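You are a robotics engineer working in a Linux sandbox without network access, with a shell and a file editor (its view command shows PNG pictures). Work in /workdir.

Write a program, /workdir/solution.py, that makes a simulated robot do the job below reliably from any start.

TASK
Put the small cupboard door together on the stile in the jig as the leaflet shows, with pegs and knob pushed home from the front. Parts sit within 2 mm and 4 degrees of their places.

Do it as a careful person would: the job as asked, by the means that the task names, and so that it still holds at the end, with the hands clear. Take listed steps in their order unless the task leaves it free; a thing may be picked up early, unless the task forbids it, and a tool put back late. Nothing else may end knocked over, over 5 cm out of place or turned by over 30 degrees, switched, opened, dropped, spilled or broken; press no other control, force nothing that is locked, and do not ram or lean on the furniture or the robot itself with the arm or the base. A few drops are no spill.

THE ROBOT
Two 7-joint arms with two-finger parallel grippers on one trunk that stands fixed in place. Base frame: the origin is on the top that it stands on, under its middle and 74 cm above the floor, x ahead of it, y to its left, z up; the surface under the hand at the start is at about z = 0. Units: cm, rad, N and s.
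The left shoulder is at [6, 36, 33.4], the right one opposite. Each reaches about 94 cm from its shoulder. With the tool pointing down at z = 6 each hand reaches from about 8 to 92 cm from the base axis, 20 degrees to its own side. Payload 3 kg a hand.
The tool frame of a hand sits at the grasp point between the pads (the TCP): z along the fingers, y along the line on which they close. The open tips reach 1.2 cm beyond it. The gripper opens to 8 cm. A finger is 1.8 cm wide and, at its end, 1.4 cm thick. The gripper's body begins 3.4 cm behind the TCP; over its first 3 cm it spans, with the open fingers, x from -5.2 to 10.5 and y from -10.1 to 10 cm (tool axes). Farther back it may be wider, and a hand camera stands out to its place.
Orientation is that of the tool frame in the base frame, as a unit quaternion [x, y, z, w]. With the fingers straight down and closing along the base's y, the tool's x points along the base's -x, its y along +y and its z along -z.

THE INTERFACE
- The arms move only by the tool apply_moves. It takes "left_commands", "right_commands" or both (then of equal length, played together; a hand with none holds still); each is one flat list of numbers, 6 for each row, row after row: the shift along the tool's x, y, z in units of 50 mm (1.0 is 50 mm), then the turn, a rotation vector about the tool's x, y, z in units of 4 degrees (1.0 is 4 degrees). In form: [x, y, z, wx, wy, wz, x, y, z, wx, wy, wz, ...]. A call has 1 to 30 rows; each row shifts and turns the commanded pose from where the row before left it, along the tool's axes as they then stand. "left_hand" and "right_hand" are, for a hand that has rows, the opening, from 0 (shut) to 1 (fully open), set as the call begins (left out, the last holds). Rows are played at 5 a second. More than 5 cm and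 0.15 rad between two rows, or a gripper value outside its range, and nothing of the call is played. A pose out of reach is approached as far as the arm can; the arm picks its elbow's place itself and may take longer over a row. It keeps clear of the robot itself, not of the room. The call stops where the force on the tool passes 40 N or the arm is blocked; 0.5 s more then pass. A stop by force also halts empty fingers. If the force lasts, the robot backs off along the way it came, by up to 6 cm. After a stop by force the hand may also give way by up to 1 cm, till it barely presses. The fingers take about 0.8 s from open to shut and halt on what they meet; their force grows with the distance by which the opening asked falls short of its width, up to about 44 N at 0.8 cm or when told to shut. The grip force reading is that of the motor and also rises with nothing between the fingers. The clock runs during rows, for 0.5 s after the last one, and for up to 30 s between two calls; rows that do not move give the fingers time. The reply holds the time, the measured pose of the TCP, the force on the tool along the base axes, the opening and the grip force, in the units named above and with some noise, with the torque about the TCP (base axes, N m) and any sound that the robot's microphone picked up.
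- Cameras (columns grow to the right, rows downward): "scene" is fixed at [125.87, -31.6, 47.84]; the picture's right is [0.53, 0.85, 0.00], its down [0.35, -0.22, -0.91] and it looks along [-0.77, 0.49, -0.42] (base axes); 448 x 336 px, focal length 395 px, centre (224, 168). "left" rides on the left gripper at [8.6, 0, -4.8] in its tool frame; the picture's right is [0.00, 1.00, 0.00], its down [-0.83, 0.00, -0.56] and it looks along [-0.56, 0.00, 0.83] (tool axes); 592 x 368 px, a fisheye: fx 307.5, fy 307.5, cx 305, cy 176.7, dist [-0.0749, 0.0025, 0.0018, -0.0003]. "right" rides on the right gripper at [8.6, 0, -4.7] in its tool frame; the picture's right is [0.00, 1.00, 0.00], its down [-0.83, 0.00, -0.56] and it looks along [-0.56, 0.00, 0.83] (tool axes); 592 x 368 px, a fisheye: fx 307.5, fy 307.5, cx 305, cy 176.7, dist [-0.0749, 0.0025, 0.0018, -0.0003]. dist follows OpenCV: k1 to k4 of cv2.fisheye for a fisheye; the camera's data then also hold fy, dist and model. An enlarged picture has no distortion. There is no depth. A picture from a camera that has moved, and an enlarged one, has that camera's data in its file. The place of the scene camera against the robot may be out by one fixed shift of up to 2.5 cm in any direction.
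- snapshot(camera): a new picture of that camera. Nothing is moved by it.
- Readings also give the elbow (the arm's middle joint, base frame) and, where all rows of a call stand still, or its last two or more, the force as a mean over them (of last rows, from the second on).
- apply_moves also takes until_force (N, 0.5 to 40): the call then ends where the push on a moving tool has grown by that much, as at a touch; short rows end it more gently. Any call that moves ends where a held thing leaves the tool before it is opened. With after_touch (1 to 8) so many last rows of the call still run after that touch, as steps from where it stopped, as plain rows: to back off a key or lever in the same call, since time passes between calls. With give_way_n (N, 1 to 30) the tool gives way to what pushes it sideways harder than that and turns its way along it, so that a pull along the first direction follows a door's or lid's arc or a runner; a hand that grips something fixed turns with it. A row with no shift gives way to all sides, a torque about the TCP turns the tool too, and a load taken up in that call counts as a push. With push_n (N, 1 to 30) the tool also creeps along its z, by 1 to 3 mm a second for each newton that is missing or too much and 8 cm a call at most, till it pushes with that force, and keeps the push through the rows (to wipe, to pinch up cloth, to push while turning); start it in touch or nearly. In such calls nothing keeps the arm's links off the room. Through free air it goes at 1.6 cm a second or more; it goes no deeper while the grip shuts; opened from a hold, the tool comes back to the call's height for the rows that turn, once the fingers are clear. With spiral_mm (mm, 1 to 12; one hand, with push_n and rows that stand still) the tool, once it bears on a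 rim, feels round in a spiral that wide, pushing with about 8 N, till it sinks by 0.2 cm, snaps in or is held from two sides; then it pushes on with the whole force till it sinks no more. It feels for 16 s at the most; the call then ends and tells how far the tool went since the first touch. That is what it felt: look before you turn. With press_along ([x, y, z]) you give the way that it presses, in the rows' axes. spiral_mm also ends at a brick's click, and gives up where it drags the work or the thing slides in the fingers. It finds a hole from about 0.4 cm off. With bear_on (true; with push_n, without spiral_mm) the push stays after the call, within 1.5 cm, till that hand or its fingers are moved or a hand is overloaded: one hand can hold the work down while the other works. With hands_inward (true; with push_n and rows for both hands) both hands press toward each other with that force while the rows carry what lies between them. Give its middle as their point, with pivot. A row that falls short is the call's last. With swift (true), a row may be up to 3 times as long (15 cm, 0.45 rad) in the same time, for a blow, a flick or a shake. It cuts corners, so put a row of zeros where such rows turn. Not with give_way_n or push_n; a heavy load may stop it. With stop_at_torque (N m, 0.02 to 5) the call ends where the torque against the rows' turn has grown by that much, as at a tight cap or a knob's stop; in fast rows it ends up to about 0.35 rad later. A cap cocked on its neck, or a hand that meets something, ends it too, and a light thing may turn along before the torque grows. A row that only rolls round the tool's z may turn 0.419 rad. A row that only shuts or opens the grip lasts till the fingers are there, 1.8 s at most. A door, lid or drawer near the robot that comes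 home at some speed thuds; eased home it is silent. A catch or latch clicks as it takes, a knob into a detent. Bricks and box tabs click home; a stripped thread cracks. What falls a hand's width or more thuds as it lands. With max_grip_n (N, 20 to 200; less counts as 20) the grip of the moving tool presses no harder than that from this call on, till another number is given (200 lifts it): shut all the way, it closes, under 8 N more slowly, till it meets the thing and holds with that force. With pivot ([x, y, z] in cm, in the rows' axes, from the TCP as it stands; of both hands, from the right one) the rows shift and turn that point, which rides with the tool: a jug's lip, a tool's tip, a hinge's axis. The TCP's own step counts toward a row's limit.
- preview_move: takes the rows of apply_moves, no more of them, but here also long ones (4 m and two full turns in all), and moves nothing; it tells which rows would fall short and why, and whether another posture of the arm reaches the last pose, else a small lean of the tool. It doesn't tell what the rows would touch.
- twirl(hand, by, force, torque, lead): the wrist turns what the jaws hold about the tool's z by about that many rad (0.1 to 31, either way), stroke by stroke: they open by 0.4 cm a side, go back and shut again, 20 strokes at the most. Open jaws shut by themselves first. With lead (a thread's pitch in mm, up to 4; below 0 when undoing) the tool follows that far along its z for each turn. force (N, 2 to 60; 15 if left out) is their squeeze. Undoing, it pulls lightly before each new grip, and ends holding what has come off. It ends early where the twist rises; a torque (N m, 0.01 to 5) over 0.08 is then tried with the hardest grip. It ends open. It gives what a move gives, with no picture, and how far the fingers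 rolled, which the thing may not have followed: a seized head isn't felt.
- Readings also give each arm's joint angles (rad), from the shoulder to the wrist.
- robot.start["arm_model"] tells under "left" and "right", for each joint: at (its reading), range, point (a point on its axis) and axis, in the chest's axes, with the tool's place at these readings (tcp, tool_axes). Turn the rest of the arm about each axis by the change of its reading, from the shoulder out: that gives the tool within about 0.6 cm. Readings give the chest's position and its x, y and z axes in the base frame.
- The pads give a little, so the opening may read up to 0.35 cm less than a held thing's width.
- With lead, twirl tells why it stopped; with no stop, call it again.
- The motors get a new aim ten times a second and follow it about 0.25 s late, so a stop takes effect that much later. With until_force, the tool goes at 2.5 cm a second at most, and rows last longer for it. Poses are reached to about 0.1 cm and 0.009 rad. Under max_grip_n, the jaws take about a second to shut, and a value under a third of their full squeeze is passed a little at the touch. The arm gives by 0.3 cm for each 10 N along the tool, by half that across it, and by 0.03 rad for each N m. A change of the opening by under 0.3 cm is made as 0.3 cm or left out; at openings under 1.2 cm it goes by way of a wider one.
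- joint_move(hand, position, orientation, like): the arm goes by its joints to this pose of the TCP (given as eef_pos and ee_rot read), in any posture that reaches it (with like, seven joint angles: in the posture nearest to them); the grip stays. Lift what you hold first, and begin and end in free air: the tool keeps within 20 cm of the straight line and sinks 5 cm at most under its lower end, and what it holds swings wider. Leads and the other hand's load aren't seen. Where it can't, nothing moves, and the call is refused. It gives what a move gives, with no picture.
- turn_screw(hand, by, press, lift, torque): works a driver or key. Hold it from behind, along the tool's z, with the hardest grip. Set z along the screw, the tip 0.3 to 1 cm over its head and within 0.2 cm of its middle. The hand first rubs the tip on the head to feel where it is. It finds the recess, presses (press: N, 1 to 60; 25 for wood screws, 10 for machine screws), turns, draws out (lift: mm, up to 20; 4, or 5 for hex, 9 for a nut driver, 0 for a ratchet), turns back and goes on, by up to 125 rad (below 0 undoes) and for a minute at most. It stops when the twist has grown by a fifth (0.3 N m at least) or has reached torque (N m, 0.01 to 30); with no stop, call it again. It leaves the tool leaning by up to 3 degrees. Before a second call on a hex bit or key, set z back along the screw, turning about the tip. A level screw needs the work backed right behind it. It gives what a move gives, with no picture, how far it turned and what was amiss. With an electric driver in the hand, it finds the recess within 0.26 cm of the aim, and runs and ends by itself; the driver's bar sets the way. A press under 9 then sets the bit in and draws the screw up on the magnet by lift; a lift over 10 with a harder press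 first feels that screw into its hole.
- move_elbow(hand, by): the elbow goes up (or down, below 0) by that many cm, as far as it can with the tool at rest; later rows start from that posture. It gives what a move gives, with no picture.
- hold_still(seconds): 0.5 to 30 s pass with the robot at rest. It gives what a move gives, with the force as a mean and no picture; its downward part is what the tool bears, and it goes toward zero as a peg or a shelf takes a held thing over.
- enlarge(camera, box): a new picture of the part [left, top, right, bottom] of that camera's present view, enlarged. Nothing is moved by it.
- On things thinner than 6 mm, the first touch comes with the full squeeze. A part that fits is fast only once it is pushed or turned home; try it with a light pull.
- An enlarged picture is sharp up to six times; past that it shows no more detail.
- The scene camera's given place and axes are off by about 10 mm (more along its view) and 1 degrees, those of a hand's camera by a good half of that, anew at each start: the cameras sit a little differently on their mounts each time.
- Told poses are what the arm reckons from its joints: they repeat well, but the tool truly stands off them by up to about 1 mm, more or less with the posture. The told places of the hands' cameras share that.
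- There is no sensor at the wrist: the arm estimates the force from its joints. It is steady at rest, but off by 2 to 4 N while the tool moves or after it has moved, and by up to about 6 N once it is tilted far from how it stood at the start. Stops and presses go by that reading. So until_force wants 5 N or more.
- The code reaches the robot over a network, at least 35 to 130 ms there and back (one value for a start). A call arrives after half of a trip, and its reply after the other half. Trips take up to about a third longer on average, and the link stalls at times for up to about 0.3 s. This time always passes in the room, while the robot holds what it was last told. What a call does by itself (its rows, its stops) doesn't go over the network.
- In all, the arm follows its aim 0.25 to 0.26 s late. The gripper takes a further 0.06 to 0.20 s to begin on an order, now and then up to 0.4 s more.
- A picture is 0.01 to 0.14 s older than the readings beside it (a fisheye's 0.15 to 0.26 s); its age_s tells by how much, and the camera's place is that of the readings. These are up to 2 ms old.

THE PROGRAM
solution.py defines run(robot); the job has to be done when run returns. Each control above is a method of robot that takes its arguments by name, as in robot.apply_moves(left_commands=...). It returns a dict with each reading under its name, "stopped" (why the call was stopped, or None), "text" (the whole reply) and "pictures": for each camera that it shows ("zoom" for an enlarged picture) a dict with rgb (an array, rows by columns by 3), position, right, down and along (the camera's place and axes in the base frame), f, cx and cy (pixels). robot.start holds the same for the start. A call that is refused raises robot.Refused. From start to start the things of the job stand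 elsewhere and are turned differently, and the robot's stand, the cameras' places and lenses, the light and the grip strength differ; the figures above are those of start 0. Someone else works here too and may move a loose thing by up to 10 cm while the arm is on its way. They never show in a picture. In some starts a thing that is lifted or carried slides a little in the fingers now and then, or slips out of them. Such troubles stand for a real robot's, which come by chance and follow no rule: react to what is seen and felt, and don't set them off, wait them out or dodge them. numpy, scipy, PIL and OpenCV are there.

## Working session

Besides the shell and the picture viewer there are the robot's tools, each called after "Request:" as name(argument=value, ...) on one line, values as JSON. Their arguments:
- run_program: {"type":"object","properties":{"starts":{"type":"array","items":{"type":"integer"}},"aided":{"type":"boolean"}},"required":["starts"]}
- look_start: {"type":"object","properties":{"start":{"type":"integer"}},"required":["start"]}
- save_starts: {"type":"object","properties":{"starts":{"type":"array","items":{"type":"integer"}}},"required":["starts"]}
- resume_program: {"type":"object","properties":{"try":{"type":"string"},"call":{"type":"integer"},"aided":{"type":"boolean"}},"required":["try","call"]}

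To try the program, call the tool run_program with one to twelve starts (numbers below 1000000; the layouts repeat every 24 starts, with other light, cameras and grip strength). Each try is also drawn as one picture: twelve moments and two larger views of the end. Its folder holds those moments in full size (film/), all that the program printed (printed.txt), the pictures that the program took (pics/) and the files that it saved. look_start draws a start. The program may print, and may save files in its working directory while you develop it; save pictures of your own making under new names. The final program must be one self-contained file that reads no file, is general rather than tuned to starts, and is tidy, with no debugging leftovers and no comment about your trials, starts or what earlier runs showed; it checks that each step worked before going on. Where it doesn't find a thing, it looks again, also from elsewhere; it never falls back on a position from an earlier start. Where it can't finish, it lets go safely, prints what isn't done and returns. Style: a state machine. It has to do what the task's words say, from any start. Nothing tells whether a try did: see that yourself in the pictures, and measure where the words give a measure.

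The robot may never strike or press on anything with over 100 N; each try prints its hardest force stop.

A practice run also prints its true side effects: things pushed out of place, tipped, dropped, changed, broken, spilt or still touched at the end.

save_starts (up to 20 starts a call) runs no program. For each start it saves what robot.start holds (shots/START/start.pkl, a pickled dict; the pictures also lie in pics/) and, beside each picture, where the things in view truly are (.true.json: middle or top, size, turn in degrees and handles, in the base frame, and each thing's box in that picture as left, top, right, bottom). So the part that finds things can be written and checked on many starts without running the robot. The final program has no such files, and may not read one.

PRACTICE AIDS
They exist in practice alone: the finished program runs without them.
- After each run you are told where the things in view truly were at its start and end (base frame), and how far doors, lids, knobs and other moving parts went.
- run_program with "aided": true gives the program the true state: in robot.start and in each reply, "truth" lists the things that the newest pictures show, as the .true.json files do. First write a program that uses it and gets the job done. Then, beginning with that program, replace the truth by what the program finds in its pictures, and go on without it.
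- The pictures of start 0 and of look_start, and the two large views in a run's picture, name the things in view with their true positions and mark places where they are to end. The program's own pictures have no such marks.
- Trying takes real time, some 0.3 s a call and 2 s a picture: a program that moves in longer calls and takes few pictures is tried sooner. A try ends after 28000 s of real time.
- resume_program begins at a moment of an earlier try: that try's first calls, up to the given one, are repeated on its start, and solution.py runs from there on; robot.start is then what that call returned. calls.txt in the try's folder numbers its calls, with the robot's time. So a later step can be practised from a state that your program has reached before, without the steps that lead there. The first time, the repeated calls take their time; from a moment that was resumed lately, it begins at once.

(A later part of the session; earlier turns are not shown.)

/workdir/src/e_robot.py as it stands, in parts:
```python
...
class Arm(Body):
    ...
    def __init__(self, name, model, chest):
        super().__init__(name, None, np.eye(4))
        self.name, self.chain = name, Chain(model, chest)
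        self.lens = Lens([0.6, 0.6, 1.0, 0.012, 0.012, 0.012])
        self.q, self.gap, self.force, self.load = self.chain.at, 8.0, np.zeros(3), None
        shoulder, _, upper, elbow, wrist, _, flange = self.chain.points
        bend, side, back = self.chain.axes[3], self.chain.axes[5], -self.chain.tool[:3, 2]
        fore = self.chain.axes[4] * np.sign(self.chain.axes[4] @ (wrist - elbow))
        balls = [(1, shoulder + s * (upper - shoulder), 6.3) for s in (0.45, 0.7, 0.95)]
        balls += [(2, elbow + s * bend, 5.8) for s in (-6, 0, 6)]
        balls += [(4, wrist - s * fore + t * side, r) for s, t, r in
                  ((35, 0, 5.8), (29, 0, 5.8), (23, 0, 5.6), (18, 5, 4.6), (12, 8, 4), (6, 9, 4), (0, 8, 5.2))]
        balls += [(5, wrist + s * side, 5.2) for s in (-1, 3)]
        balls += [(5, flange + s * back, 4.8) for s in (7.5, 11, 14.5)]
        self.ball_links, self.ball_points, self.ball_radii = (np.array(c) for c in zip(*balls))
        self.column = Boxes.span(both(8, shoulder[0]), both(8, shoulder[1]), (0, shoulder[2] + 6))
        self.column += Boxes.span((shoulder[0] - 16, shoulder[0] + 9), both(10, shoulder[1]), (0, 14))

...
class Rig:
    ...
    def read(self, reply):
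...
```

```bash
cd /workdir; cat src/h_*.py src/i_*.py dev/x_1.py
```

```text
# ----------------------------------------------------------------------------
# The door: its places in the leaflet's order, and the sorting of the rails
# ----------------------------------------------------------------------------
HALF_TURNS = [np.eye(4)] + [turn(axis, math.pi) for axis in (X, Y, Z)]
ROLLS = [turn(Y, a * DEG) for a in range(-90, 91, 15)]


class Slot:
    """The place of one part in the hinge stile's frame, and the way in.

    The part may sit there in any of the turns. It goes in by depth, into the parts in the host slots.
    """

    def __init__(self, name, kind, hinge, place, turns, way, depth, hosts=()):
        self.name, self.kind, self.hinge, self.place, self.turns = name, kind, hinge, place, turns
        self.inward, self.depth, self.hosts, self.part = way, depth, hosts, None

    @property
    def way(self):
        return self.pose[:3, :3] @ inv(self.place)[:3, :3] @ self.inward

    @property
    def pose(self):
        """The place as the hosts now stand."""
        offsets = [untwist(inv(self.place) @ host.part.place @ inv(host.nearest(host.part.place)) @ self.place)
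                   for host in self.hosts if host.part]
        return self.hinge.pose @ self.place @ twist(np.mean(offsets or [np.zeros(6)], axis=0))

    def nearest(self, m, place=None):
        """The place in the one of its turns that is nearest to m."""
        place = self.place if place is None else place
        if self.turns is ROLLS:
            return frame(place[:3, 1], m[:3, 2], place[:3, 3]) @ frame(Y, Z, (0, 0, 0))
        return min((place @ t for t in self.turns), key=lambda p: apart(p, m)[1])


def door_steps(hinge):
    middle = Slot("middle rail", "rail", hinge, shift(0, 0, 6.1), HALF_TURNS, -Z, 2.4)
    ends = [Slot("end rail", "rail", hinge, shift(x, 0, 6.1) @ turn(Z, math.pi * (x > 0)), HALF_TURNS[:2], -Z, 2.4)
            for x in JOINTS[::2]]
    panels = [Slot("panel", "panel", hinge, shift(x / 2, 0, 6.1), HALF_TURNS, -Z, 11.95, (middle, end))
              for x, end in zip(JOINTS[::2], ends)]
    stile = Slot("knob stile", "stile", hinge, shift(0, 0, 12.2) @ turn(X, math.pi), HALF_TURNS[:1], -Z, 2.4,
                 [middle] + ends)
    pegs = [Slot("peg", "peg", hinge, shift(x, -1, z), ROLLS, Y, SHANK, hosts)
            for z, hosts in ((HOLE, ()), (12.2 - HOLE, (stile,))) for x in JOINTS[::2]]
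    knob = Slot("knob", "knob", hinge, shift(0, -1, 12.2 - HOLE), ROLLS, Y, SHANK, (stile,))
    return [[middle], ends, panels, [stile], pegs, [knob]]


GROOVE_SPOTS = grid(np.linspace(-0.85, 0.85, 18), np.linspace(-3.8, 3.8, 20))


def side_points(rail, side):
    """Points across and along one of the rail's narrow sides: (across, along, 3)."""
    return carry(rail.pose, np.insert(GROOVE_SPOTS, 0, 1.65 * side, axis=1)).reshape(18, 20, 3)


def side_in_sight(rail, side, eye, screens):
    """Along the side, where the eye sees the whole of its breadth, and how squarely."""
    points = side_points(rail, side)
    seen = ~screens.hide(eye, points.reshape(-1, 3)).reshape(18, 20).any(axis=0)
    sight = inv(rail.pose)[:3, :3] @ unit(eye - points.mean(axis=(0, 1)))
    return seen, side * sight[0]


def groove_evidence(view, rail, side, screens):
    """How much the view speaks for (up to 1) or against (down to -1) a groove: sharp steps across the side."""
    seen, square = side_in_sight(rail, side, view.eye, screens + view.robot_boxes)
    pixels, inside = view.project(side_points(rail, side))
    seen &= inside.all(axis=0)
    if seen.sum() < 6 or square < 0.35 or norm(pixels[0, 10] - pixels[-1, 10]) < 22:
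        return 0.0
    profile = np.median(np.log(view.pick(view.light, pixels[:, seen]) + 8), axis=1)
    step = np.abs(profile[5:-3] - profile[3:-5]).max()
    log("groove", side, round(float(step), 2), round(square, 2), seen.sum())  # DBG
    return float(np.clip(math.log((step + 1e-3) / 0.19) / 0.6, -1, 1))


def sort_rails(rails):
    """The likeliest middle rail with the grooved side of each of the others, and the lead of that reading."""
    readings = []
    for middle in rails:
        ends = [r for r in rails if r is not middle]
        for sides in itertools.product((0, 1), repeat=len(ends)):
            readings.append((middle.grooves.sum() + sum(r.grooves[s] for r, s in zip(ends, sides)),
                             middle, dict(zip(ends, sides))))
    readings.sort(key=lambda reading: -reading[0])
    return readings[0][1], readings[0][2], readings[0][0] - readings[1][0]


# ----------------------------------------------------------------------------
# The job
# ----------------------------------------------------------------------------
SURVEY = {"right": [((-25, 2, 42), (-22, 2, 2)), ((-44, 8, 33), (-22, -2, 2)), ((-16, 26, 44), (-14, 8, 2)),
                    ((-8, 8, 44), (-2, 28, 12))],
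          "left": [((2, -6, 42), (-12, 0, 2)), ((-22, -32, 30), (-22, -8, 3)), ((-2, 14, 40), (-14, 8, 2)),
                   ((16, -28, 32), (12, -4, 3))]}
FREE = [1, 1, 1, 0.03, 0.03, 0.03]
STEADY = [0.04, 0.04, 0.04, 0.001, 0.001, 0.001]
SWAY = [0.08, 0.08, 0.08, 0.003, 0.003, 0.003]
IN_HAND = [0.3, 0.05, 0.3, 0.01, 0.06, 0.01]
ON_BOARD = [0.05, 0.05, 0.02, 0.003, 0.003, 0.003]


class Job:
    def __init__(self, robot):
        self.rig = Rig(robot)
        self.rng = self.rig.rng
        self.board = Body("board", BOARD, np.eye(4))
        self.hinge = Body("hinge stile", HINGE_STILE, HINGE_AT, self.board)
        self.leaflet = Body("leaflet", LEAFLET, np.eye(4))
        self.steps = door_steps(self.hinge)
        self.slots = [slot for step in self.steps for slot in step]
        self.parts = [Part("stile", shift(0, -11, 3) @ turn(X, math.pi), self.board)]
        self.parts += [Part("panel", shift(x, y, 6.45), self.board) for x, y in PANEL_RACKS]
        self.parts += [Part("peg", shift(x, y, CRADLE_TOP), self.board) for x, y in PEG_CRADLES]
        self.parts += [Part("knob", shift(*KNOB_CRADLE, CRADLE_TOP), self.board)]
        self.views = []

    @property
    def known(self):
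        return [self.board, self.hinge, self.leaflet] + self.parts

    @property
    def rails(self):
        return [p for p in self.parts if p.kind == "rail"]

    @property
    def lenses(self):
        return [arm.lens for arm in self.rig.arms] + [self.rig.scene_lens]

    # -- looking -------------------------------------------------------------
    def wide_view(self, arm):
        return self.rig.picture(arm, carry(arm.pose @ CAMERA_MOUNT, grid((-7.2, 7.2), (-7.8, 5.5), [10])))

    def tour(self):
        """Pictures of the whole board from all sides, taken from above all that may stand there."""
        rig, views = self.rig, []
        unknown = Shape()
        unknown.boxes = Boxes.span(both(35), (17, 55), (0, 27)) + Boxes.span((-45, 38), both(24), (0, 16))
        rig.bodies = [Body("unknown", unknown, self.board.pose)] + self.parts
        for arm in rig.arms[::-1]:
            own = []
            for eye, target in SURVEY[arm.name]:
                offsets = np.vstack([np.zeros(3), 6 * np.eye(3), -6 * np.eye(3)[:2], 8 * self.rng.normal(size=(3, 3))])
                q, cost = rig.viewpoint(arm, carry(self.board.pose, target), carry(self.board.pose, eye + offsets),
                                        0.15 * norm(offsets, axis=1), own)
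                if np.isfinite(cost):
                    rig.travel(arm, q)
                    own.append(self.wide_view(arm))
            rig.park(arm)
            views += own
        return views + [rig.picture(None, carry(self.board.pose, grid((-42, end), (-22, 24), (0, 10))))
                        for end in (36, 2)]

    def survey(self):
        rig = self.rig
        cameras = {"left": rig.left, "right": rig.right, "scene": None}
        self.board.pose, _ = find_board([rig.view_of(p, cameras[name])
                                         for name, p in rig.robot.start["pictures"].items()], self.rng)
        views = self.tour()
        self.board.pose, _ = find_board(views, self.rng, self.board.pose)
        slack = {self.board: [3, 3, 0.05, 0.001, 0.001, 0.1], self.hinge: None}
        slack.update({p: None for p in self.parts if p.kind in ("stile", "panel")})
        fit(views, slack, rough=(3, 2, 1.2), reach=(), lenses=self.lenses, count=200)
        fit(views, slack, rough=(1.5, 1, 0.6), reach=(0.8, 0.5, 0.3, 0.2), lenses=self.lenses, sway=FREE, count=200)
        slack.update({b: ON_BOARD for b in slack if b is not self.board})
        shares = fit(views, slack, reach=(0.15, 0.1), lenses=self.lenses, sway=STEADY, count=200)
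        log([untwist(l.fix) for l in self.lenses], [round(norm(v.sway[:3, 3]), 2) for v in views])  # DBG
        log("board", shares)  # DBG
        self.leaflet.pose, _ = find_leaflet(views, self.board, self.rng)
        fit(views, {self.leaflet: [1, 1, 0.01, 0.001, 0.001, 0.05]}, self.known, reach=(0.8, 0.4, 0.2))
        found = find_parts("rail", RAIL, 3, views, self.board, self.known, self.rng)
        self.parts += [Part("rail", inv(self.board.pose) @ body.pose, self.board) for body in found]
        log("rails", [r.place[:3, 3].round(1) for r in self.rails])  # DBG
        rig.bodies, self.views = self.known, views

    def look_at(self, target, eyes, penalties=None):
        """Bring the camera that does it most easily to one of the eyes; the arm, or None."""
        rig = self.rig
        choices = []
        for arm in rig.arms:
            q, cost = rig.viewpoint(arm, target, eyes, penalties)
            choices.append((cost, arm, q))
        cost, arm, q = min(choices, key=lambda choice: choice[0])
        if np.isfinite(cost):
            rig.park(rig.other(arm))
            rig.travel(arm, q)
            return arm
        return None

    def side_eyes(self, rail, side):
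        screens = boxes_of([b for b in self.known if b is not rail])
        ways = np.array([[math.cos(a) * math.cos(e), math.sin(a) * math.cos(e), math.sin(e)]
                         for a, e in grid(range(0, 360, 20), (22, 33, 44, 55, 75)) * DEG])
        scored = []
        for eye in np.vstack([rail.middle + far * ways for far in (22, 34)]):
            if side * (eye - rail.middle) @ rail.pose[:3, 0] > 0.4 * norm(eye - rail.middle):
                seen, square = side_in_sight(rail, side, eye, screens)
                if seen.sum() >= 8:
                    scored.append((3 * (1 - square) + 1.5 * (1 - seen.mean()) + 0.02 * norm(eye - rail.middle), eye))
        scored.sort(key=lambda s: s[0])
        scored = scored[:6] + scored[6:42:3]
        return np.array([s[1] for s in scored]), np.array([s[0] for s in scored])

    def around(self, body, margin=1.0):
        return carry(body.pose, CORNERS * (np.abs(body.shape.edges[:, 0]).max(axis=0) + margin))

    def refit(self, part, views):
        """Fit a loose part anew. Tells whether it is there."""
        near = {b: None for b in (self.hinge,)}
        near[self.board] = [0.1, 0.1, 0.02, 0.001, 0.001, 0.003]
        share = seek(views, part, shift(*part.middle), [1.2, 1.2, 0.2, 0.03, 0.03, 0.15],
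                     [0.3, 0.3, 0.2, 0.04, 0.04, 0.06], self.known, self.rng)
        return share > 0.6

    def fit_door(self, views, focus, reach, extra=None):
        """Fit board and door, and the extra bodies with their slack, as they stand round the focus."""
        slack = {self.board: (focus, [0.15, 0.15, 0.15, 0.004, 0.004, 0.004]), self.hinge: ON_BOARD}
        for slot in self.slots:
            if slot.part and slot.turns is not ROLLS:
                slot.part.place = slot.nearest(slot.part.place)
                slack[slot.part] = (self.hinge.pose @ shift(slot.place[0, 3]), [0.03, 0.03, 0.02, 0.012, 0.012, 0.012])
        return fit(views, {**slack, **(extra or {})}, self.known, reach=reach, sway=SWAY)

    def measure(self, arm, slot):
        """Fit the held part and the door together, from the hand's camera and the scene camera."""
        part, mouth = arm.load, slot.nearest(arm.load.pose, slot.pose)
        half = {"rail": (3, 2, 3), "panel": (5.5, 2, 4), "stile": (13, 2, 4)}.get(part.kind, (2, 2.5, 2))
        lead = {"rail": 6.9, "panel": 5.05, "stile": 1.6}.get(part.kind, 0)
        points = np.vstack([m[:3, 3] + lead * slot.way + CORNERS * half @ self.hinge.pose[:3, :3].T
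                            for m in (part.pose, moved(mouth, -slot.depth * slot.way))])
        views = [self.rig.picture(arm, points), self.rig.picture(None, points)]
        before = part.place, self.board.place  # DBG
        self.fit_door(views, mouth, (0.4, 0.2, 0.1))
        part.place = twist(untwist(part.place @ arm.grip) * [1, 0, 1, 0, 1, 0]) @ inv(arm.grip)
        seek(views, part, arm.pose, [1.3, 0.1, 1.3, 0, 0.4, 0], IN_HAND, self.known, self.rng)
        shares = self.fit_door(views, mouth, (0.12, 0.08, 0.05), {part: (arm.pose, IN_HAND)})
        log("measure", {b: shares[b] for b in (part, self.hinge)}, "hand",  # DBG
            untwist(part.place @ arm.grip), "board", untwist(inv(before[1]) @ self.board.place)[:3])  # DBG
        keep(views, self.known, "measure")  # DBG
        return shares[part][0] > 0.4

    # -- handling ------------------------------------------------------------
    def take(self, part, plan):
        rig, arm, hold = self.rig, plan.arm, plan.hold
        rig.park(rig.other(arm))
        rig.jaws(arm, hold.gap)
        rig.travel(arm, plan.q_pick)
        views = [rig.picture(arm, self.around(part)), rig.picture(None, self.around(part))]
        there = self.refit(part, views)
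        keep(views, self.known, "take")  # DBG
        if not there:
            raise Trouble(f"the {part.kind} is not where it was")
        grip = part.pose @ hold.tool
        rig.settle(arm, grip @ shift(z=-3.5), within=0.08)
        if not rig.glide(arm, grip, 0.5, until_force=9):
            raise Trouble(f"the hand met something on its way to the {part.kind}")
        rig.settle(arm, grip, 0.5, within=0.08)
        rig.jaws(arm, 0)
        log("shut", arm.gap, hold.width, arm.force)  # DBG
        if abs(arm.gap + 0.1 - hold.width) > 0.45:
            raise Trouble(f"the fingers missed the {part.kind}")
        part.base, part.place, arm.load, arm.grip = arm, inv(hold.tool), part, hold.tool
        if not rig.glide(arm, moved(arm.pose, LIFT * Z), 1.0):
            raise Trouble(f"the {part.kind} did not come up")

    def let_go(self, arm, base):
        part = arm.load
        self.rig.jaws(arm, arm.gap + 1.0)
        part.ride(base)
        arm.load = None
        self.rig.glide(arm, arm.pose @ shift(z=-BACK))

    def insert(self, arm, slot):
        rig, part = self.rig, arm.load

        def tool(ahead):
            return moved(slot.nearest(part.pose, slot.pose), -ahead * slot.way) @ inv(part.place)

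        rig.settle(arm, tool(slot.depth + 2.0), within=0.1)
        self.measure(arm, slot)
        for attempt in range(3):
            rig.settle(arm, tool(slot.depth + 0.5))
            self.measure(arm, slot)
            rig.settle(arm, tool(slot.depth + 0.4))
            for force in (10, 20, 32):
                rig.glide(arm, tool(-0.1 - 0.03 * force), 0.4 if force == 10 else 0.15, until_force=force)
                left = (tool(0)[:3, 3] - arm.middle) @ slot.way
                log("pushed", force, "left", round(left, 3), arm.force, untwist(inv(tool(left)) @ arm.pose))  # DBG
                if left < 0.05 or left > slot.depth - 0.3 or slot.kind == "panel" and left > 0.3:
                    break
            if left < (1.2 if slot.turns is ROLLS else 0.3):
                return left
        raise Trouble("stuck")


def liking(places,targets,lead,way):
    tip=np.einsum('nab,nb->na',inv(places@CAMERA_MOUNT),np.c_[targets[:,:3,3]+lead*way,np.ones(len(places))])
    return 3*np.maximum(np.arctan2(norm(tip[:,:2],axis=1),tip[:,2])-.4,0)+2*(places[:,2,0]>0.1)
def run(robot):
    job=Job(robot); rig=job.rig
    job.survey()
    for rail in job.rails:
        for side in (-1,1):
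            eyes,pen=job.side_eyes(rail,side)
            arm=job.look_at(rail.middle,eyes,pen) if len(eyes) else None
            if not arm: log('no view',len(eyes))
            if arm:
                v=rig.picture(arm,job.around(rail)); job.views.append(v); job.refit(rail,[v]); keep([v],job.known,'side')
                rail.grooves[int(side>0)]+=groove_evidence(v,rail,side,boxes_of([b for b in job.known if b is not rail]))
    slack={job.board:[.3,.3,.05,.001,.001,.01],job.hinge:ON_BOARD}; slack.update({p:[.2,.2,.2,.03,.03,.03] for p in job.parts if p.kind in('rail','stile','panel')})
    log(fit(job.views,slack,job.known,reach=(.4,.2,.1,.06),lenses=job.lenses,count=150,sway=STEADY))
    log([untwist(l.fix) for l in job.lenses]); log([round(fit([v],{job.board:None},job.known,reach=(.1,))[job.board][0],2) for v in job.views])
    middle,ends,lead=sort_rails(job.rails); log('lead',lead)
    for r,s in ends.items():
        if s==0: r.place=r.place@turn(Z,math.pi)
        r.shape=END_RAIL
    middle.shape=MIDDLE_RAIL
    for step in job.steps:
        for slot in step:
            parts=[middle] if slot.name=='middle rail' else [p for p in job.parts if p.kind==slot.kind and not p.fitted]
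            plans=[]
            for part in parts[:2]:
                short=.5 if slot.turns is ROLLS else 0
                plan=choose(rig,part,[moved(slot.pose,-short*slot.way)@t for t in slot.turns],slot.way,(lambda a,b:liking(a,b,5,slot.way)) if slot.kind=='rail' else None)
                if plan: plans.append((plan.cost,plan,part))
            if not plans: log('no plan',slot.name); return
            _,plan,part=min(plans,key=lambda p:p[0]); arm=plan.arm
            F=inv(job.board.pose)@plan.target@plan.hold.tool; log('=====',slot.name,arm.name,round(plan.cost,1),'x',F[:3,0],'z',F[:3,2],'at',F[:3,3])
            job.take(part,plan)
            q=plan.q_place
            if slot.kind=='panel':
                q=arm.chain.solve(moved(plan.target@plan.hold.tool,15*Z),q)[0][0]
            rig.travel(arm,q)
            left=job.insert(arm,slot); job.let_go(arm,job.hinge); part.fitted=True; slot.part=part
            views=[rig.picture(arm,job.around(part)),rig.picture(None,job.around(part))]; log(job.fit_door(views,part.pose,(.3,.15,.08),{part:[.2,.2,.2,.04,.04,.04]})); keep(views,job.known,'done'); log('off',untwist(inv(slot.nearest(part.pose,slot.pose))@part.pose))
            if left>1.95: return
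```

View /workdir/start0/pics/000_scene.png

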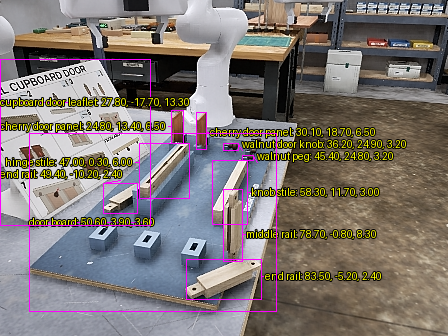

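```bash
cd /workdir; sed -i 's/        near = {b: None for b in (self.hinge,)}//; /near\[self.board\] = \[0.1, 0.1/d' src/i_job.py; python3 - <<'E'
import re
p='/workdir/src/i_job.py'; s=open(p).read()
s=s.replace('''Tells whether it is there."""

        share''','''Tells whether it is there."""
        share''')
open(p,'w').write(s)
p='/workdir/src/e_robot.py'; s=open(p).read()
s=s.replace("self.q, self.gap, self.force, self.load = self.chain.at, 8.0, np.zeros(3), None","self.q, self.gap, self.force = self.chain.at, 8.0, np.zeros(3)\n        self.load, self.grip = None, None     # the part in the hand, and the tool's pose on it as it was taken")
open(p,'w').write(s)
E
cat > dev/build.sh <<'E'
#!/bin/sh
# usage: build.sh [extra files appended before the recorder]; "final" builds without the recorder
cd /workdir
if [ "$1" = final ]; then cat src/*.py | grep -v '# DBG' > solution.py; else cat src/*.py "$@" dev/rec.py > solution.py; fi
python3 -m py_compile solution.py && wc -l solution.py
E
dev/build.sh dev/x_1.py; cat dev/k.py; cat dev/replay.py; cat dev/truth.py | head -30
```

```text
1848 solution.py
import sys,glob,cv2,numpy as np
# k.py scale ncol files...
sc=float(sys.argv[1]); nc=int(sys.argv[2]); ims=[cv2.imread(f) for f in sys.argv[3:]]
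ims=[cv2.resize(i,None,fx=sc,fy=sc,interpolation=cv2.INTER_AREA) for i in ims]
h=max(i.shape[0] for i in ims); w=max(i.shape[1] for i in ims); nr=(len(ims)+nc-1)//nc
M=np.zeros((nr*h,nc*w,3),np.uint8)
for k,i in enumerate(ims):
    r,c=divmod(k,nc); M[r*h:r*h+i.shape[0],c*w:c*w+i.shape[1]]=i; cv2.putText(M,sys.argv[3+k].split('/')[-1][:-4],(c*w+2,r*h+12),0,.45,(0,0,255),1)
cv2.imwrite('/workdir/dev/m.png',M)
# replay.py run_dir [upto]: runs the built solution.py against a recording, tolerant of differing move counts; log in /tmp/rp/<name>/log.txt
import sys,os
d=os.path.abspath(sys.argv[1]); upto=int(sys.argv[2]) if len(sys.argv)>2 else 10**9
w='/tmp/rp/'+os.path.basename(d); os.system(f'rm -rf {w}'); os.makedirs(w); os.chdir(w)
L={}; exec(open('/workdir/dev/lib.py').read(),L)
class End(BaseException): pass
class RP:
    class Refused(Exception): pass
    def __init__(s):
        s.it=L['records'](d); s.start=next(s.it)[2]; s.n=0; s.head=None; s.last=s.start
    def peek(s):
        if s.head is None:
            s.head=next(s.it,None); s.n+=1
            if s.head is None or s.n>upto: raise End()
        return s.head
    def __getattr__(s,name):
        def call(**kw):
            while True:
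                n,k,r=s.peek()
                if n=='enlarge' and name!='enlarge': return {**s.last,'stopped':None}
                s.head=None
                if n!='enlarge' and not isinstance(r,str): s.last=r
                if n==name:
                    if isinstance(r,str): raise s.Refused(r)
                    G['_R'][0].n=s.n; return r
        return call
G={'__name__':'sol'}; exec(open('/workdir/solution.py').read(),G)
try: G['run'](RP())
except End: print('end of recording')
import json,numpy as np,pickle
for i in range(24):
    T={}
    things=[]
    for c in ['scene','right','left']:
        for t in json.load(open(f'shots/{i}/pics/000_{c}.true.json'))['things']:
            k=(t['name'],tuple(t['centre']))
            if k not in T: T[k]=t
    b=[t for t in T.values() if t['name']=='door board'][0]
    a=np.radians(b['yaw']); R=np.array([[np.cos(a),np.sin(a)],[-np.sin(a),np.cos(a)]])
    d=pickle.load(open(f'shots/{i}/start.pkl','rb'))
    s=d['pictures']['scene']
    print('start',i,'board',b['centre'],b['yaw'],'L',d['left_eef_pos'],'R',d['right_eef_pos'],'cam',s['position'],s['f'])
    for t in T.values():
        if t is b: continue
        p=R@(np.array(t['centre'][:2])-b['centre'][:2])
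        if i<3 or 'rail' in t['name'] or 'leaflet' in t['name']:
            print('   ',t['name'],np.round(p,1),t['centre'][2],t['size'] if i<3 else '','yaw',(t['yaw']-b['yaw']+180)%360-180,'tilt',t['tilt'],t['foot_top_z'],{k:v for k,v in t.items() if k not in ('name','centre','size','yaw','tilt','foot_top_z','box')} or '')
```

Request:
run_program(starts=[19,23], aided=true)

```text
start 19: the program ran to its end; ended at 189 s after 126 calls; force stops 0; side effects: none; picture: runs/015_start19/film.png
truly, at the start (base frame, cm): knob stile middle [54.8, 8.1, 3.0], turned 135.0 degrees; end rail middle [63.8, -12.0, 2.4], turned -52.0 degrees; middle rail middle [76.9, -14.6, 2.4], turned -16.0 degrees; end rail middle [62.1, -26.8, 2.4], turned 149.0 degrees; cherry door panel middle [26.5, 15.2, 6.5], turned 135.0 degrees; cherry door panel middle [21.2, 9.9, 6.5], turned 135.0 degrees; walnut peg middle [41.8, 21.3, 3.2], turned 135.0 degrees; walnut peg middle [38.6, 24.5, 3.2], turned 135.0 degrees; walnut peg middle [35.5, 27.7, 3.2], turned 135.0 degrees; walnut peg middle [32.3, 30.9, 3.2], turned 135.0 degrees; walnut door knob middle [32.7, 21.4, 3.2], turned 135.0 degrees; hinge stile middle [43.5, -3.2, 6.0], turned 135.0 degrees; door board middle [47.0, 0.4, 3.6], turned 135.0 degrees
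truly, at the end (base frame, cm): knob stile middle [54.8, 8.1, 3.0], turned 135.0 degrees; end rail middle [50.6, -10.2, 12.1], turned 135.0 degrees; middle rail middle [43.5, -3.2, 12.1], turned -45.0 degrees; end rail middle [62.1, -26.8, 2.4], turned 149.0 degrees; cherry door panel middle [26.5, 15.2, 6.5], turned 135.0 degrees; cherry door panel middle [21.2, 9.9, 6.5], turned 135.0 degrees; walnut peg middle [41.8, 21.3, 3.2], turned 135.0 degrees; walnut peg middle [38.6, 24.5, 3.2], turned 135.0 degrees; walnut peg middle [35.5, 27.7, 3.2], turned 135.0 degrees; walnut peg middle [32.3, 30.9, 3.2], turned 135.0 degrees; walnut door knob middle [32.7, 21.4, 3.2], turned 135.0 degrees; hinge stile middle [43.5, -3.2, 6.0], turned 135.0 degrees; door board middle [47.0, 0.4, 3.6], turned 135.0 degrees; cupboard door leaflet middle [24.3, -23.4, 13.3], turned 131.0 degrees
real 238 cpu 27

start 23: the program ran to its end; ended at 168 s after 99 calls; force stops 0; side effects: none; picture: runs/015_start23/film.png
truly, at the start (base frame, cm): knob stile middle [54.8, 15.2, 3.0], turned 135.0 degrees; end rail middle [71.4, 1.6, 2.4], turned -118.0 degrees; middle rail middle [64.9, -16.4, 2.4], turned -147.0 degrees; end rail middle [57.3, -2.6, 2.4], turned -14.0 degrees; cherry door panel middle [26.5, 22.3, 6.5], turned 135.0 degrees; cherry door panel middle [21.2, 17.0, 6.5], turned 135.0 degrees; walnut peg middle [41.8, 28.4, 3.2], turned 135.0 degrees; walnut peg middle [38.7, 31.6, 3.2], turned 135.0 degrees; walnut peg middle [35.5, 34.7, 3.2], turned 135.0 degrees; walnut peg middle [32.3, 37.9, 3.2], turned 135.0 degrees; walnut door knob middle [32.7, 28.5, 3.2], turned 135.0 degrees; hinge stile middle [43.5, 3.9, 6.0], turned 135.0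 degrees; door board middle [47.0, 7.4, 3.6], turned 135.0 degrees
truly, at the end (base frame, cm): knob stile middle [54.8, 15.2, 3.0], turned 135.0 degrees; end rail middle [71.4, 1.6, 2.4], turned -118.0 degrees; middle rail middle [43.5, 3.8, 12.1], turned 134.0 degrees; end rail middle [57.3, -2.4, 2.4], turned -13.0 degrees; cherry door panel middle [26.5, 22.3, 6.5], turned 135.0 degrees; cherry door panel middle [21.2, 17.0, 6.5], turned 135.0 degrees; walnut peg middle [41.8, 28.4, 3.2], turned 135.0 degrees; walnut peg middle [38.7, 31.6, 3.2], turned 135.0 degrees; walnut peg middle [35.5, 34.8, 3.2], turned 135.0 degrees; walnut peg middle [32.3, 37.9, 3.2], turned 135.0 degrees; walnut door knob middle [32.7, 28.5, 3.2], turned 135.0 degrees; door board middle [47.0, 7.4, 3.6], turned 135.0 degrees; hinge stile middle [43.5, 3.8, 6.0], turned 135.0 degrees; cupboard door leaflet middle [24.6, -20.0, 13.3], turned 130.0 degrees
TROUBLE the rail did not come up
real 190 cpu 25
```

```bash
cd /workdir; cat runs/015_start19/log.txt | cut -c1-260; echo; cat runs/015_start23/log.txt | cut -c1-260; ls runs/015_start19/k runs/015_start23/k
```

```text
[32 t44] [-0.565 -0.303 -0.266 -0.001 -0.009  0.008] [-0.199  0.446 -1.848 -0.006 -0.016 -0.007] [-0.59   1.178  0.793  0.006  0.015  0.013] 0.03 0.02 0.02 0.02 0.02 0.02 0.03 0.01 0.0 0.0
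[32 t44] board board:0.89/2000 hinge:0.95/1874 stile:0.98/1473 panel:0.83/250 panel:0.83/254
[32 t44] rails [-20.6  -3.1   2.4] [-29.8   8.6   2.4] [-31.7 -10.6   2.4]
[35 t56] seek rail 0.95 [ 0.028 -0.063 -0.014 -0.011 -0.006 -0.007]
[35 t56] groove -1 0.09 0.9 20
[40 t66] seek rail 0.93 [-0.064  0.05  -0.047  0.008  0.012  0.018]
[40 t66] groove 1 0.95 0.88 11
[43 t69] seek rail 0.95 [ 0.03  -0.005  0.013  0.004  0.002 -0.004]
[43 t69] groove -1 0.08 0.89 20
[49 t80] seek rail 0.91 [ 0.025  0.039  0.033 -0.009 -0.005  0.001]
[49 t80] groove 1 0.66 0.82 9
[52 t84] seek rail 0.93 [ 0.062 -0.001  0.056 -0.006 -0.004 -0.003]
[52 t84] groove -1 0.68 0.68 17
[57 t95] seek rail 0.93 [-0.12   0.006 -0.101  0.009  0.013 -0.   ]
[57 t95] groove 1 0.61 0.72 20
[57 t95] board:0.90/2118 hinge:0.94/1755 stile:0.97/1578 panel:0.80/295 panel:0.83/314 rail:0.92/1888 rail:0.91/1791 rail:0.91/1593
[57 t95] [-0.544 -0.365 -0.248 -0.002 -0.01   0.008] [-0.197  0.472 -1.824 -0.005 -0.017 -0.008] [-0.627  1.279  0.947  0.007  0.015  0.013]
[57 t95] 0.98 0.9 0.89 0.97 0.95 0.82 0.92 0.9 0.88 0.88 0.89 0.84 0.8 0.9 0.79 0.9
[57 t95] lead 2.0
[57 t95] ===== middle rail right 1.9 x [ 0.    -0.5   -0.866] z [ 0.001  0.866 -0.5  ] at [-0.01   4.295 14.129]
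[62 t109] seek rail 0.83 [-0.057 -0.028 -0.02  -0.002 -0.002 -0.   ]
[67 t116] shut 3.16 3.2 [ 1.1  0.6 -0.4]
[74 t127] seek rail 0.92 [-0.002 -0.04  -0.055 -0.006  0.001  0.002]
[74 t127] measure rail:0.93/568 hinge:0.97/600 hand [-0.027 -0.037  0.009 -0.005  0.005 -0.001] board [ 0.036 -0.014 -0.042]
[80 t131] seek rail 0.95 [ 0.018 -0.078 -0.074 -0.007 -0.     0.001]
[80 t131] measure rail:0.94/600 hinge:0.92/600 hand [-0.028 -0.074 -0.039 -0.006  0.007  0.001] board [ 0.001 -0.019  0.016]
[85 t138] pushed 10 left 0.046 [-1.2 -0.3  2.1] [-0.001 -0.018  0.001 -0.002  0.005  0.   ]
[89 t140] board:0.94/265 hinge:0.96/600 rail:0.91/600
[89 t140] off [ 0.011 -0.01   0.053  0.002  0.     0.001]
[89 t140] ===== end rail left 1.6 x [ 0.    -0.256 -0.967] z [ 0.003  0.967 -0.256] at [-10.037   4.306  14.106]
[97 t156] seek rail 0.88 [ 0.095 -0.061  0.045 -0.004 -0.006 -0.004]
[104 t165] shut 3.14 3.2 [-0.2 -0.5  1.1]
[111 t175] seek rail 0.47 0.94 [-0.042 -0.008  0.078 -0.007 -0.046 -0.001]
[111 t175] measure rail:0.94/505 hinge:0.95/600 hand [-0.037 -0.01   0.076 -0.007 -0.046 -0.001] board [-0.078 -0.097  0.007]
[117 t180] seek rail 0.91 [-0.001 -0.028 -0.013 -0.005 -0.002  0.001]
[117 t180] measure rail:0.92/518 hinge:0.92/600 hand [-0.062 -0.03   0.077 -0.006 -0.046  0.001] board [-0.001  0.015  0.05 ]
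[122 t186] pushed 10 left 0.016 [ 0.6 -0.8  3. ] [-0.002 -0.022  0.007 -0.001 -0.001  0.002]
[126 t189] board:0.95/223 hinge:0.91/600 rail:0.93/551 rail:0.89/600
[126 t189] off [ 0.016 -0.018 -0.051  0.002 -0.001  0.002]
[126 t189] no plan end rail

[30 t48] [-0.03   0.261  0.296 -0.001  0.002  0.007] [-0.404 -0.298 -0.646  0.01   0.01   0.002] [ 0.945  1.79   1.205 -0.001  0.003  0.018] 0.07 0.06 0.03 0.08 0.05 0.08 0.07 0.06 0.0 0.0
[30 t48] board board:0.87/1962 hinge:0.92/1825 stile:0.96/1643 panel:0.84/301 panel:0.86/290
[30 t48] rails [-14.4  -0.2   2.4] [-21.4 -13.2   2.4] [-29.5   4.2   2.4]
[33 t60] seek rail 0.91 [ 0.238  0.001 -0.08   0.002 -0.005 -0.002]
[33 t60] groove -1 0.59 0.81 20
[37 t66] seek rail 0.91 [-0.144  0.076 -0.063 -0.004 -0.014  0.012]
[37 t66] groove 1 0.08 0.81 17
[41 t74] seek rail 0.9 [ 0.037 -0.115 -0.123 -0.    -0.005 -0.   ]
[41 t74] groove -1 1.1 0.92 9
[46 t84] seek rail 0.93 [-0.077  0.094  0.115 -0.015  0.011  0.004]
[46 t84] groove 1 0.07 0.9 20
[51 t95] seek rail 0.93 [ 0.01  -0.001 -0.128  0.019 -0.023  0.011]
[51 t95] groove -1 1.28 0.91 15
[54 t101] seek rail 0.95 [ 0.157  0.122  0.04  -0.015  0.015 -0.01 ]
[54 t101] groove 1 0.49 0.81 17
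[54 t101] board:0.90/2029 hinge:0.91/1780 stile:0.96/1467 panel:0.83/301 panel:0.86/291 rail:0.89/1860 rail:0.88/1614 rail:0.88/1832
[54 t101] [-0.009  0.265  0.314 -0.001  0.001  0.007] [-0.324 -0.227 -0.587  0.011  0.008  0.003] [ 0.937  1.78   1.206 -0.002  0.003  0.018]
[54 t101] 0.96 0.9 0.87 0.98 0.95 0.81 0.9 0.91 0.82 0.82 0.79 0.87 0.82 0.92 0.94 0.93
[54 t101] lead 2.0
[54 t101] ===== middle rail right 1.6 x [ 0.    -0.709 -0.706] z [-0.     0.706 -0.709] at [-0.012  4.307 14.126]
[60 t115] seek rail 0.93 [ 0.104  0.     0.061  0.005 -0.008 -0.   ]
[64 t121] shut 3.16 3.2 [-0.3  0.1  1.1]
[71 t132] seek rail 0.94 [-0.016  0.011 -0.034 -0.007 -0.    -0.001]
[71 t132] measure rail:0.95/569 hinge:0.97/600 hand [-0.006  0.014 -0.047 -0.008  0.001 -0.001] board [-0.059 -0.175  0.022]
[77 t137] seek rail 0.95 [ 0.001  0.061  0.035 -0.007 -0.002 -0.003]
[77 t137] measure rail:0.94/600 hinge:0.96/600 hand [-0.016  0.061  0.008 -0.008 -0.    -0.004] board [-0.02   0.047 -0.022]
[82 t143] pushed 10 left 0.022 [-1.5  0.7  1.4] [-0.016  0.044  0.016  0.003 -0.004  0.006]
[86 t146] board:0.93/267 hinge:0.95/600 rail:0.91/600
[86 t146] off [-0.216 -0.166 -0.071  0.     0.002 -0.008]
[86 t146] ===== end rail left 2.0 x [-0.    -0.496 -0.868] z [-0.001  0.868 -0.496] at [-10.035   4.224  14.148]
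[93 t159] seek rail 0.48 0.74 0.75 0.74 [-0.434 -0.092 -0.112 -0.001 -0.006 -0.004]
[98 t167] shut 3.16 3.2 [1.1 1.5 0.6]
[99 t168]    [apply_moves stopped] stopped in row 5 (left hand): the held thing left the tool; the commanded pose is now
[99 t168] TROUBLE the rail did not come up
runs/015_start19/k:
0035_side.jpg
0035_side.pkl
0040_side.jpg
0040_side.pkl
0043_side.jpg
0043_side.pkl
0049_side.jpg
0049_side.pkl
0052_side.jpg
0052_side.pkl
0057_side.jpg
0057_side.pkl
0062_take.jpg
0062_take.pkl
0074_measure.jpg
0074_measure.pkl
0080_measure.jpg
0080_measure.pkl
0089_done.jpg
0089_done.pkl
0097_take.jpg
0097_take.pkl
0111_measure.jpg
0111_measure.pkl
0117_measure.jpg
0117_measure.pkl
0126_done.jpg
0126_done.pkl

runs/015_start23/k:
0033_side.jpg
0033_side.pkl
0037_side.jpg
0037_side.pkl
0041_side.jpg
0041_side.pkl
0046_side.jpg
0046_side.pkl
0051_side.jpg
0051_side.pkl
0054_side.jpg
0054_side.pkl
0060_take.jpg
0060_take.pkl
0071_measure.jpg
0071_measure.pkl
0077_measure.jpg
0077_measure.pkl
0086_done.jpg
0086_done.pkl
0093_take.jpg
0093_take.pkl
```

```bash
cd /workdir; python3 dev/k.py 0.8 1 runs/015_start23/k/0093_take.jpg runs/015_start23/k/0086_done.jpg; tail -8 runs/015_start23/calls.txt | cut -c1-400; python3 - <<'E'
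import pickle
f=open('/workdir/runs/015_start23/rec.pkl','rb'); R=[]
while True:
    try: R.append(pickle.load(f))
    except EOFError: break
for r in R[-2:]: print(r[0],{k:(v if not isinstance(v,list) else len(v)) for k,v in r[1].items()}); print(r[2]['text'][:1200])
E
```

```text
92 159.4 s enlarge
93 159.6 s enlarge
94 161.5 s apply_moves
95 162.3 s apply_moves
96 164.6 s apply_moves
97 165.4 s apply_moves
98 166.7 s apply_moves
99 168.1 s apply_moves
apply_moves {'left_hand': 0.0, 'left_commands': 6}
time: 166.7
left_eef_pos: [57.72, -0.77, 3.19]
left_ee_rot: [-0.593, 0.762, -0.16, -0.205]
left_wrist_force: [1.1, 1.5, 0.6]
left_mean force: [1.05, 1.47, 0.61]
left_ft_torque: [-0.26, 0.03, -0.02]
left_finger_gap: 3.16
left_gripper_force: 35.0
left_joint angles: [0.429, 0.723, 0.138, 1.887, 0.862, 0.557, 1.1]
left_elbow: [30.1, 23.68, 51.71]
right_eef_pos: [39.03, -48.62, 45.97]
right_ee_rot: [0.0, 1.0, 0.0, 0.0]
right_wrist_force: [-0.3, -0.7, -0.3]
right_mean force: [-0.29, -0.72, -0.36]
right_ft_torque: [0.19, 0.18, 0.11]
right_finger_gap: 4.16
right_gripper_force: 0.0
right_joint angles: [-0.363, -0.653, -0.002, 2.354, -0.002, 1.438, -0.365]
right_elbow: [-5.78, -31.5, 63.51]
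left joints allow a turn about the tool's z of: [5.934, -1.047]
chest position: [-0.01, 0.0, 33.4]
chest axes: [[1.0, 0.0, 0.0], [0.0, 1.0, 0.0], [0.0, 0.0, 1.0]]
apply_moves {'left_commands': 42}
time: 168.1
left_eef_pos: [57.69, -0.81, 7.17]
left_ee_rot: [-0.593, 0.762, -0.16, -0.205]
left_wrist_force: [0.0, 0.4, -1.4]
left_ft_torque: [-0.24, -0.11, -0.16]
left_finger_gap: 0.0
left_gripper_force: 27.0
left_joint angles: [0.44, 0.63, 0.12, 1.923, 0.831, 0.6, 1.154]
left_elbow: [28.4, 24.29, 54.11]
right_eef_pos: [39.03, -48.62, 45.97]
right_ee_rot: [0.0, 1.0, 0.0, 0.0]
right_wrist_force: [-0.3, -0.7, -0.4]
right_ft_torque: [0.19, 0.18, 0.11]
right_finger_gap: 4.16
right_gripper_force: 0.0
right_joint angles: [-0.363, -0.651, -0.002, 2.354, -0.002, 1.438, -0.365]
right_elbow: [-5.78, -31.5, 63.51]
left joints allow a turn about the tool's z of: [5.934, -1.047]
chest position: [-0.01, 0.0, 33.4]
chest axes: [[1.0, 0.0, 0.0], [0.0, 1.0, 0.0], [0.0, 0.0, 1.0]]
stopped in row 5 (left hand): the held thing left the tool; the commanded pose is now the measured one
```

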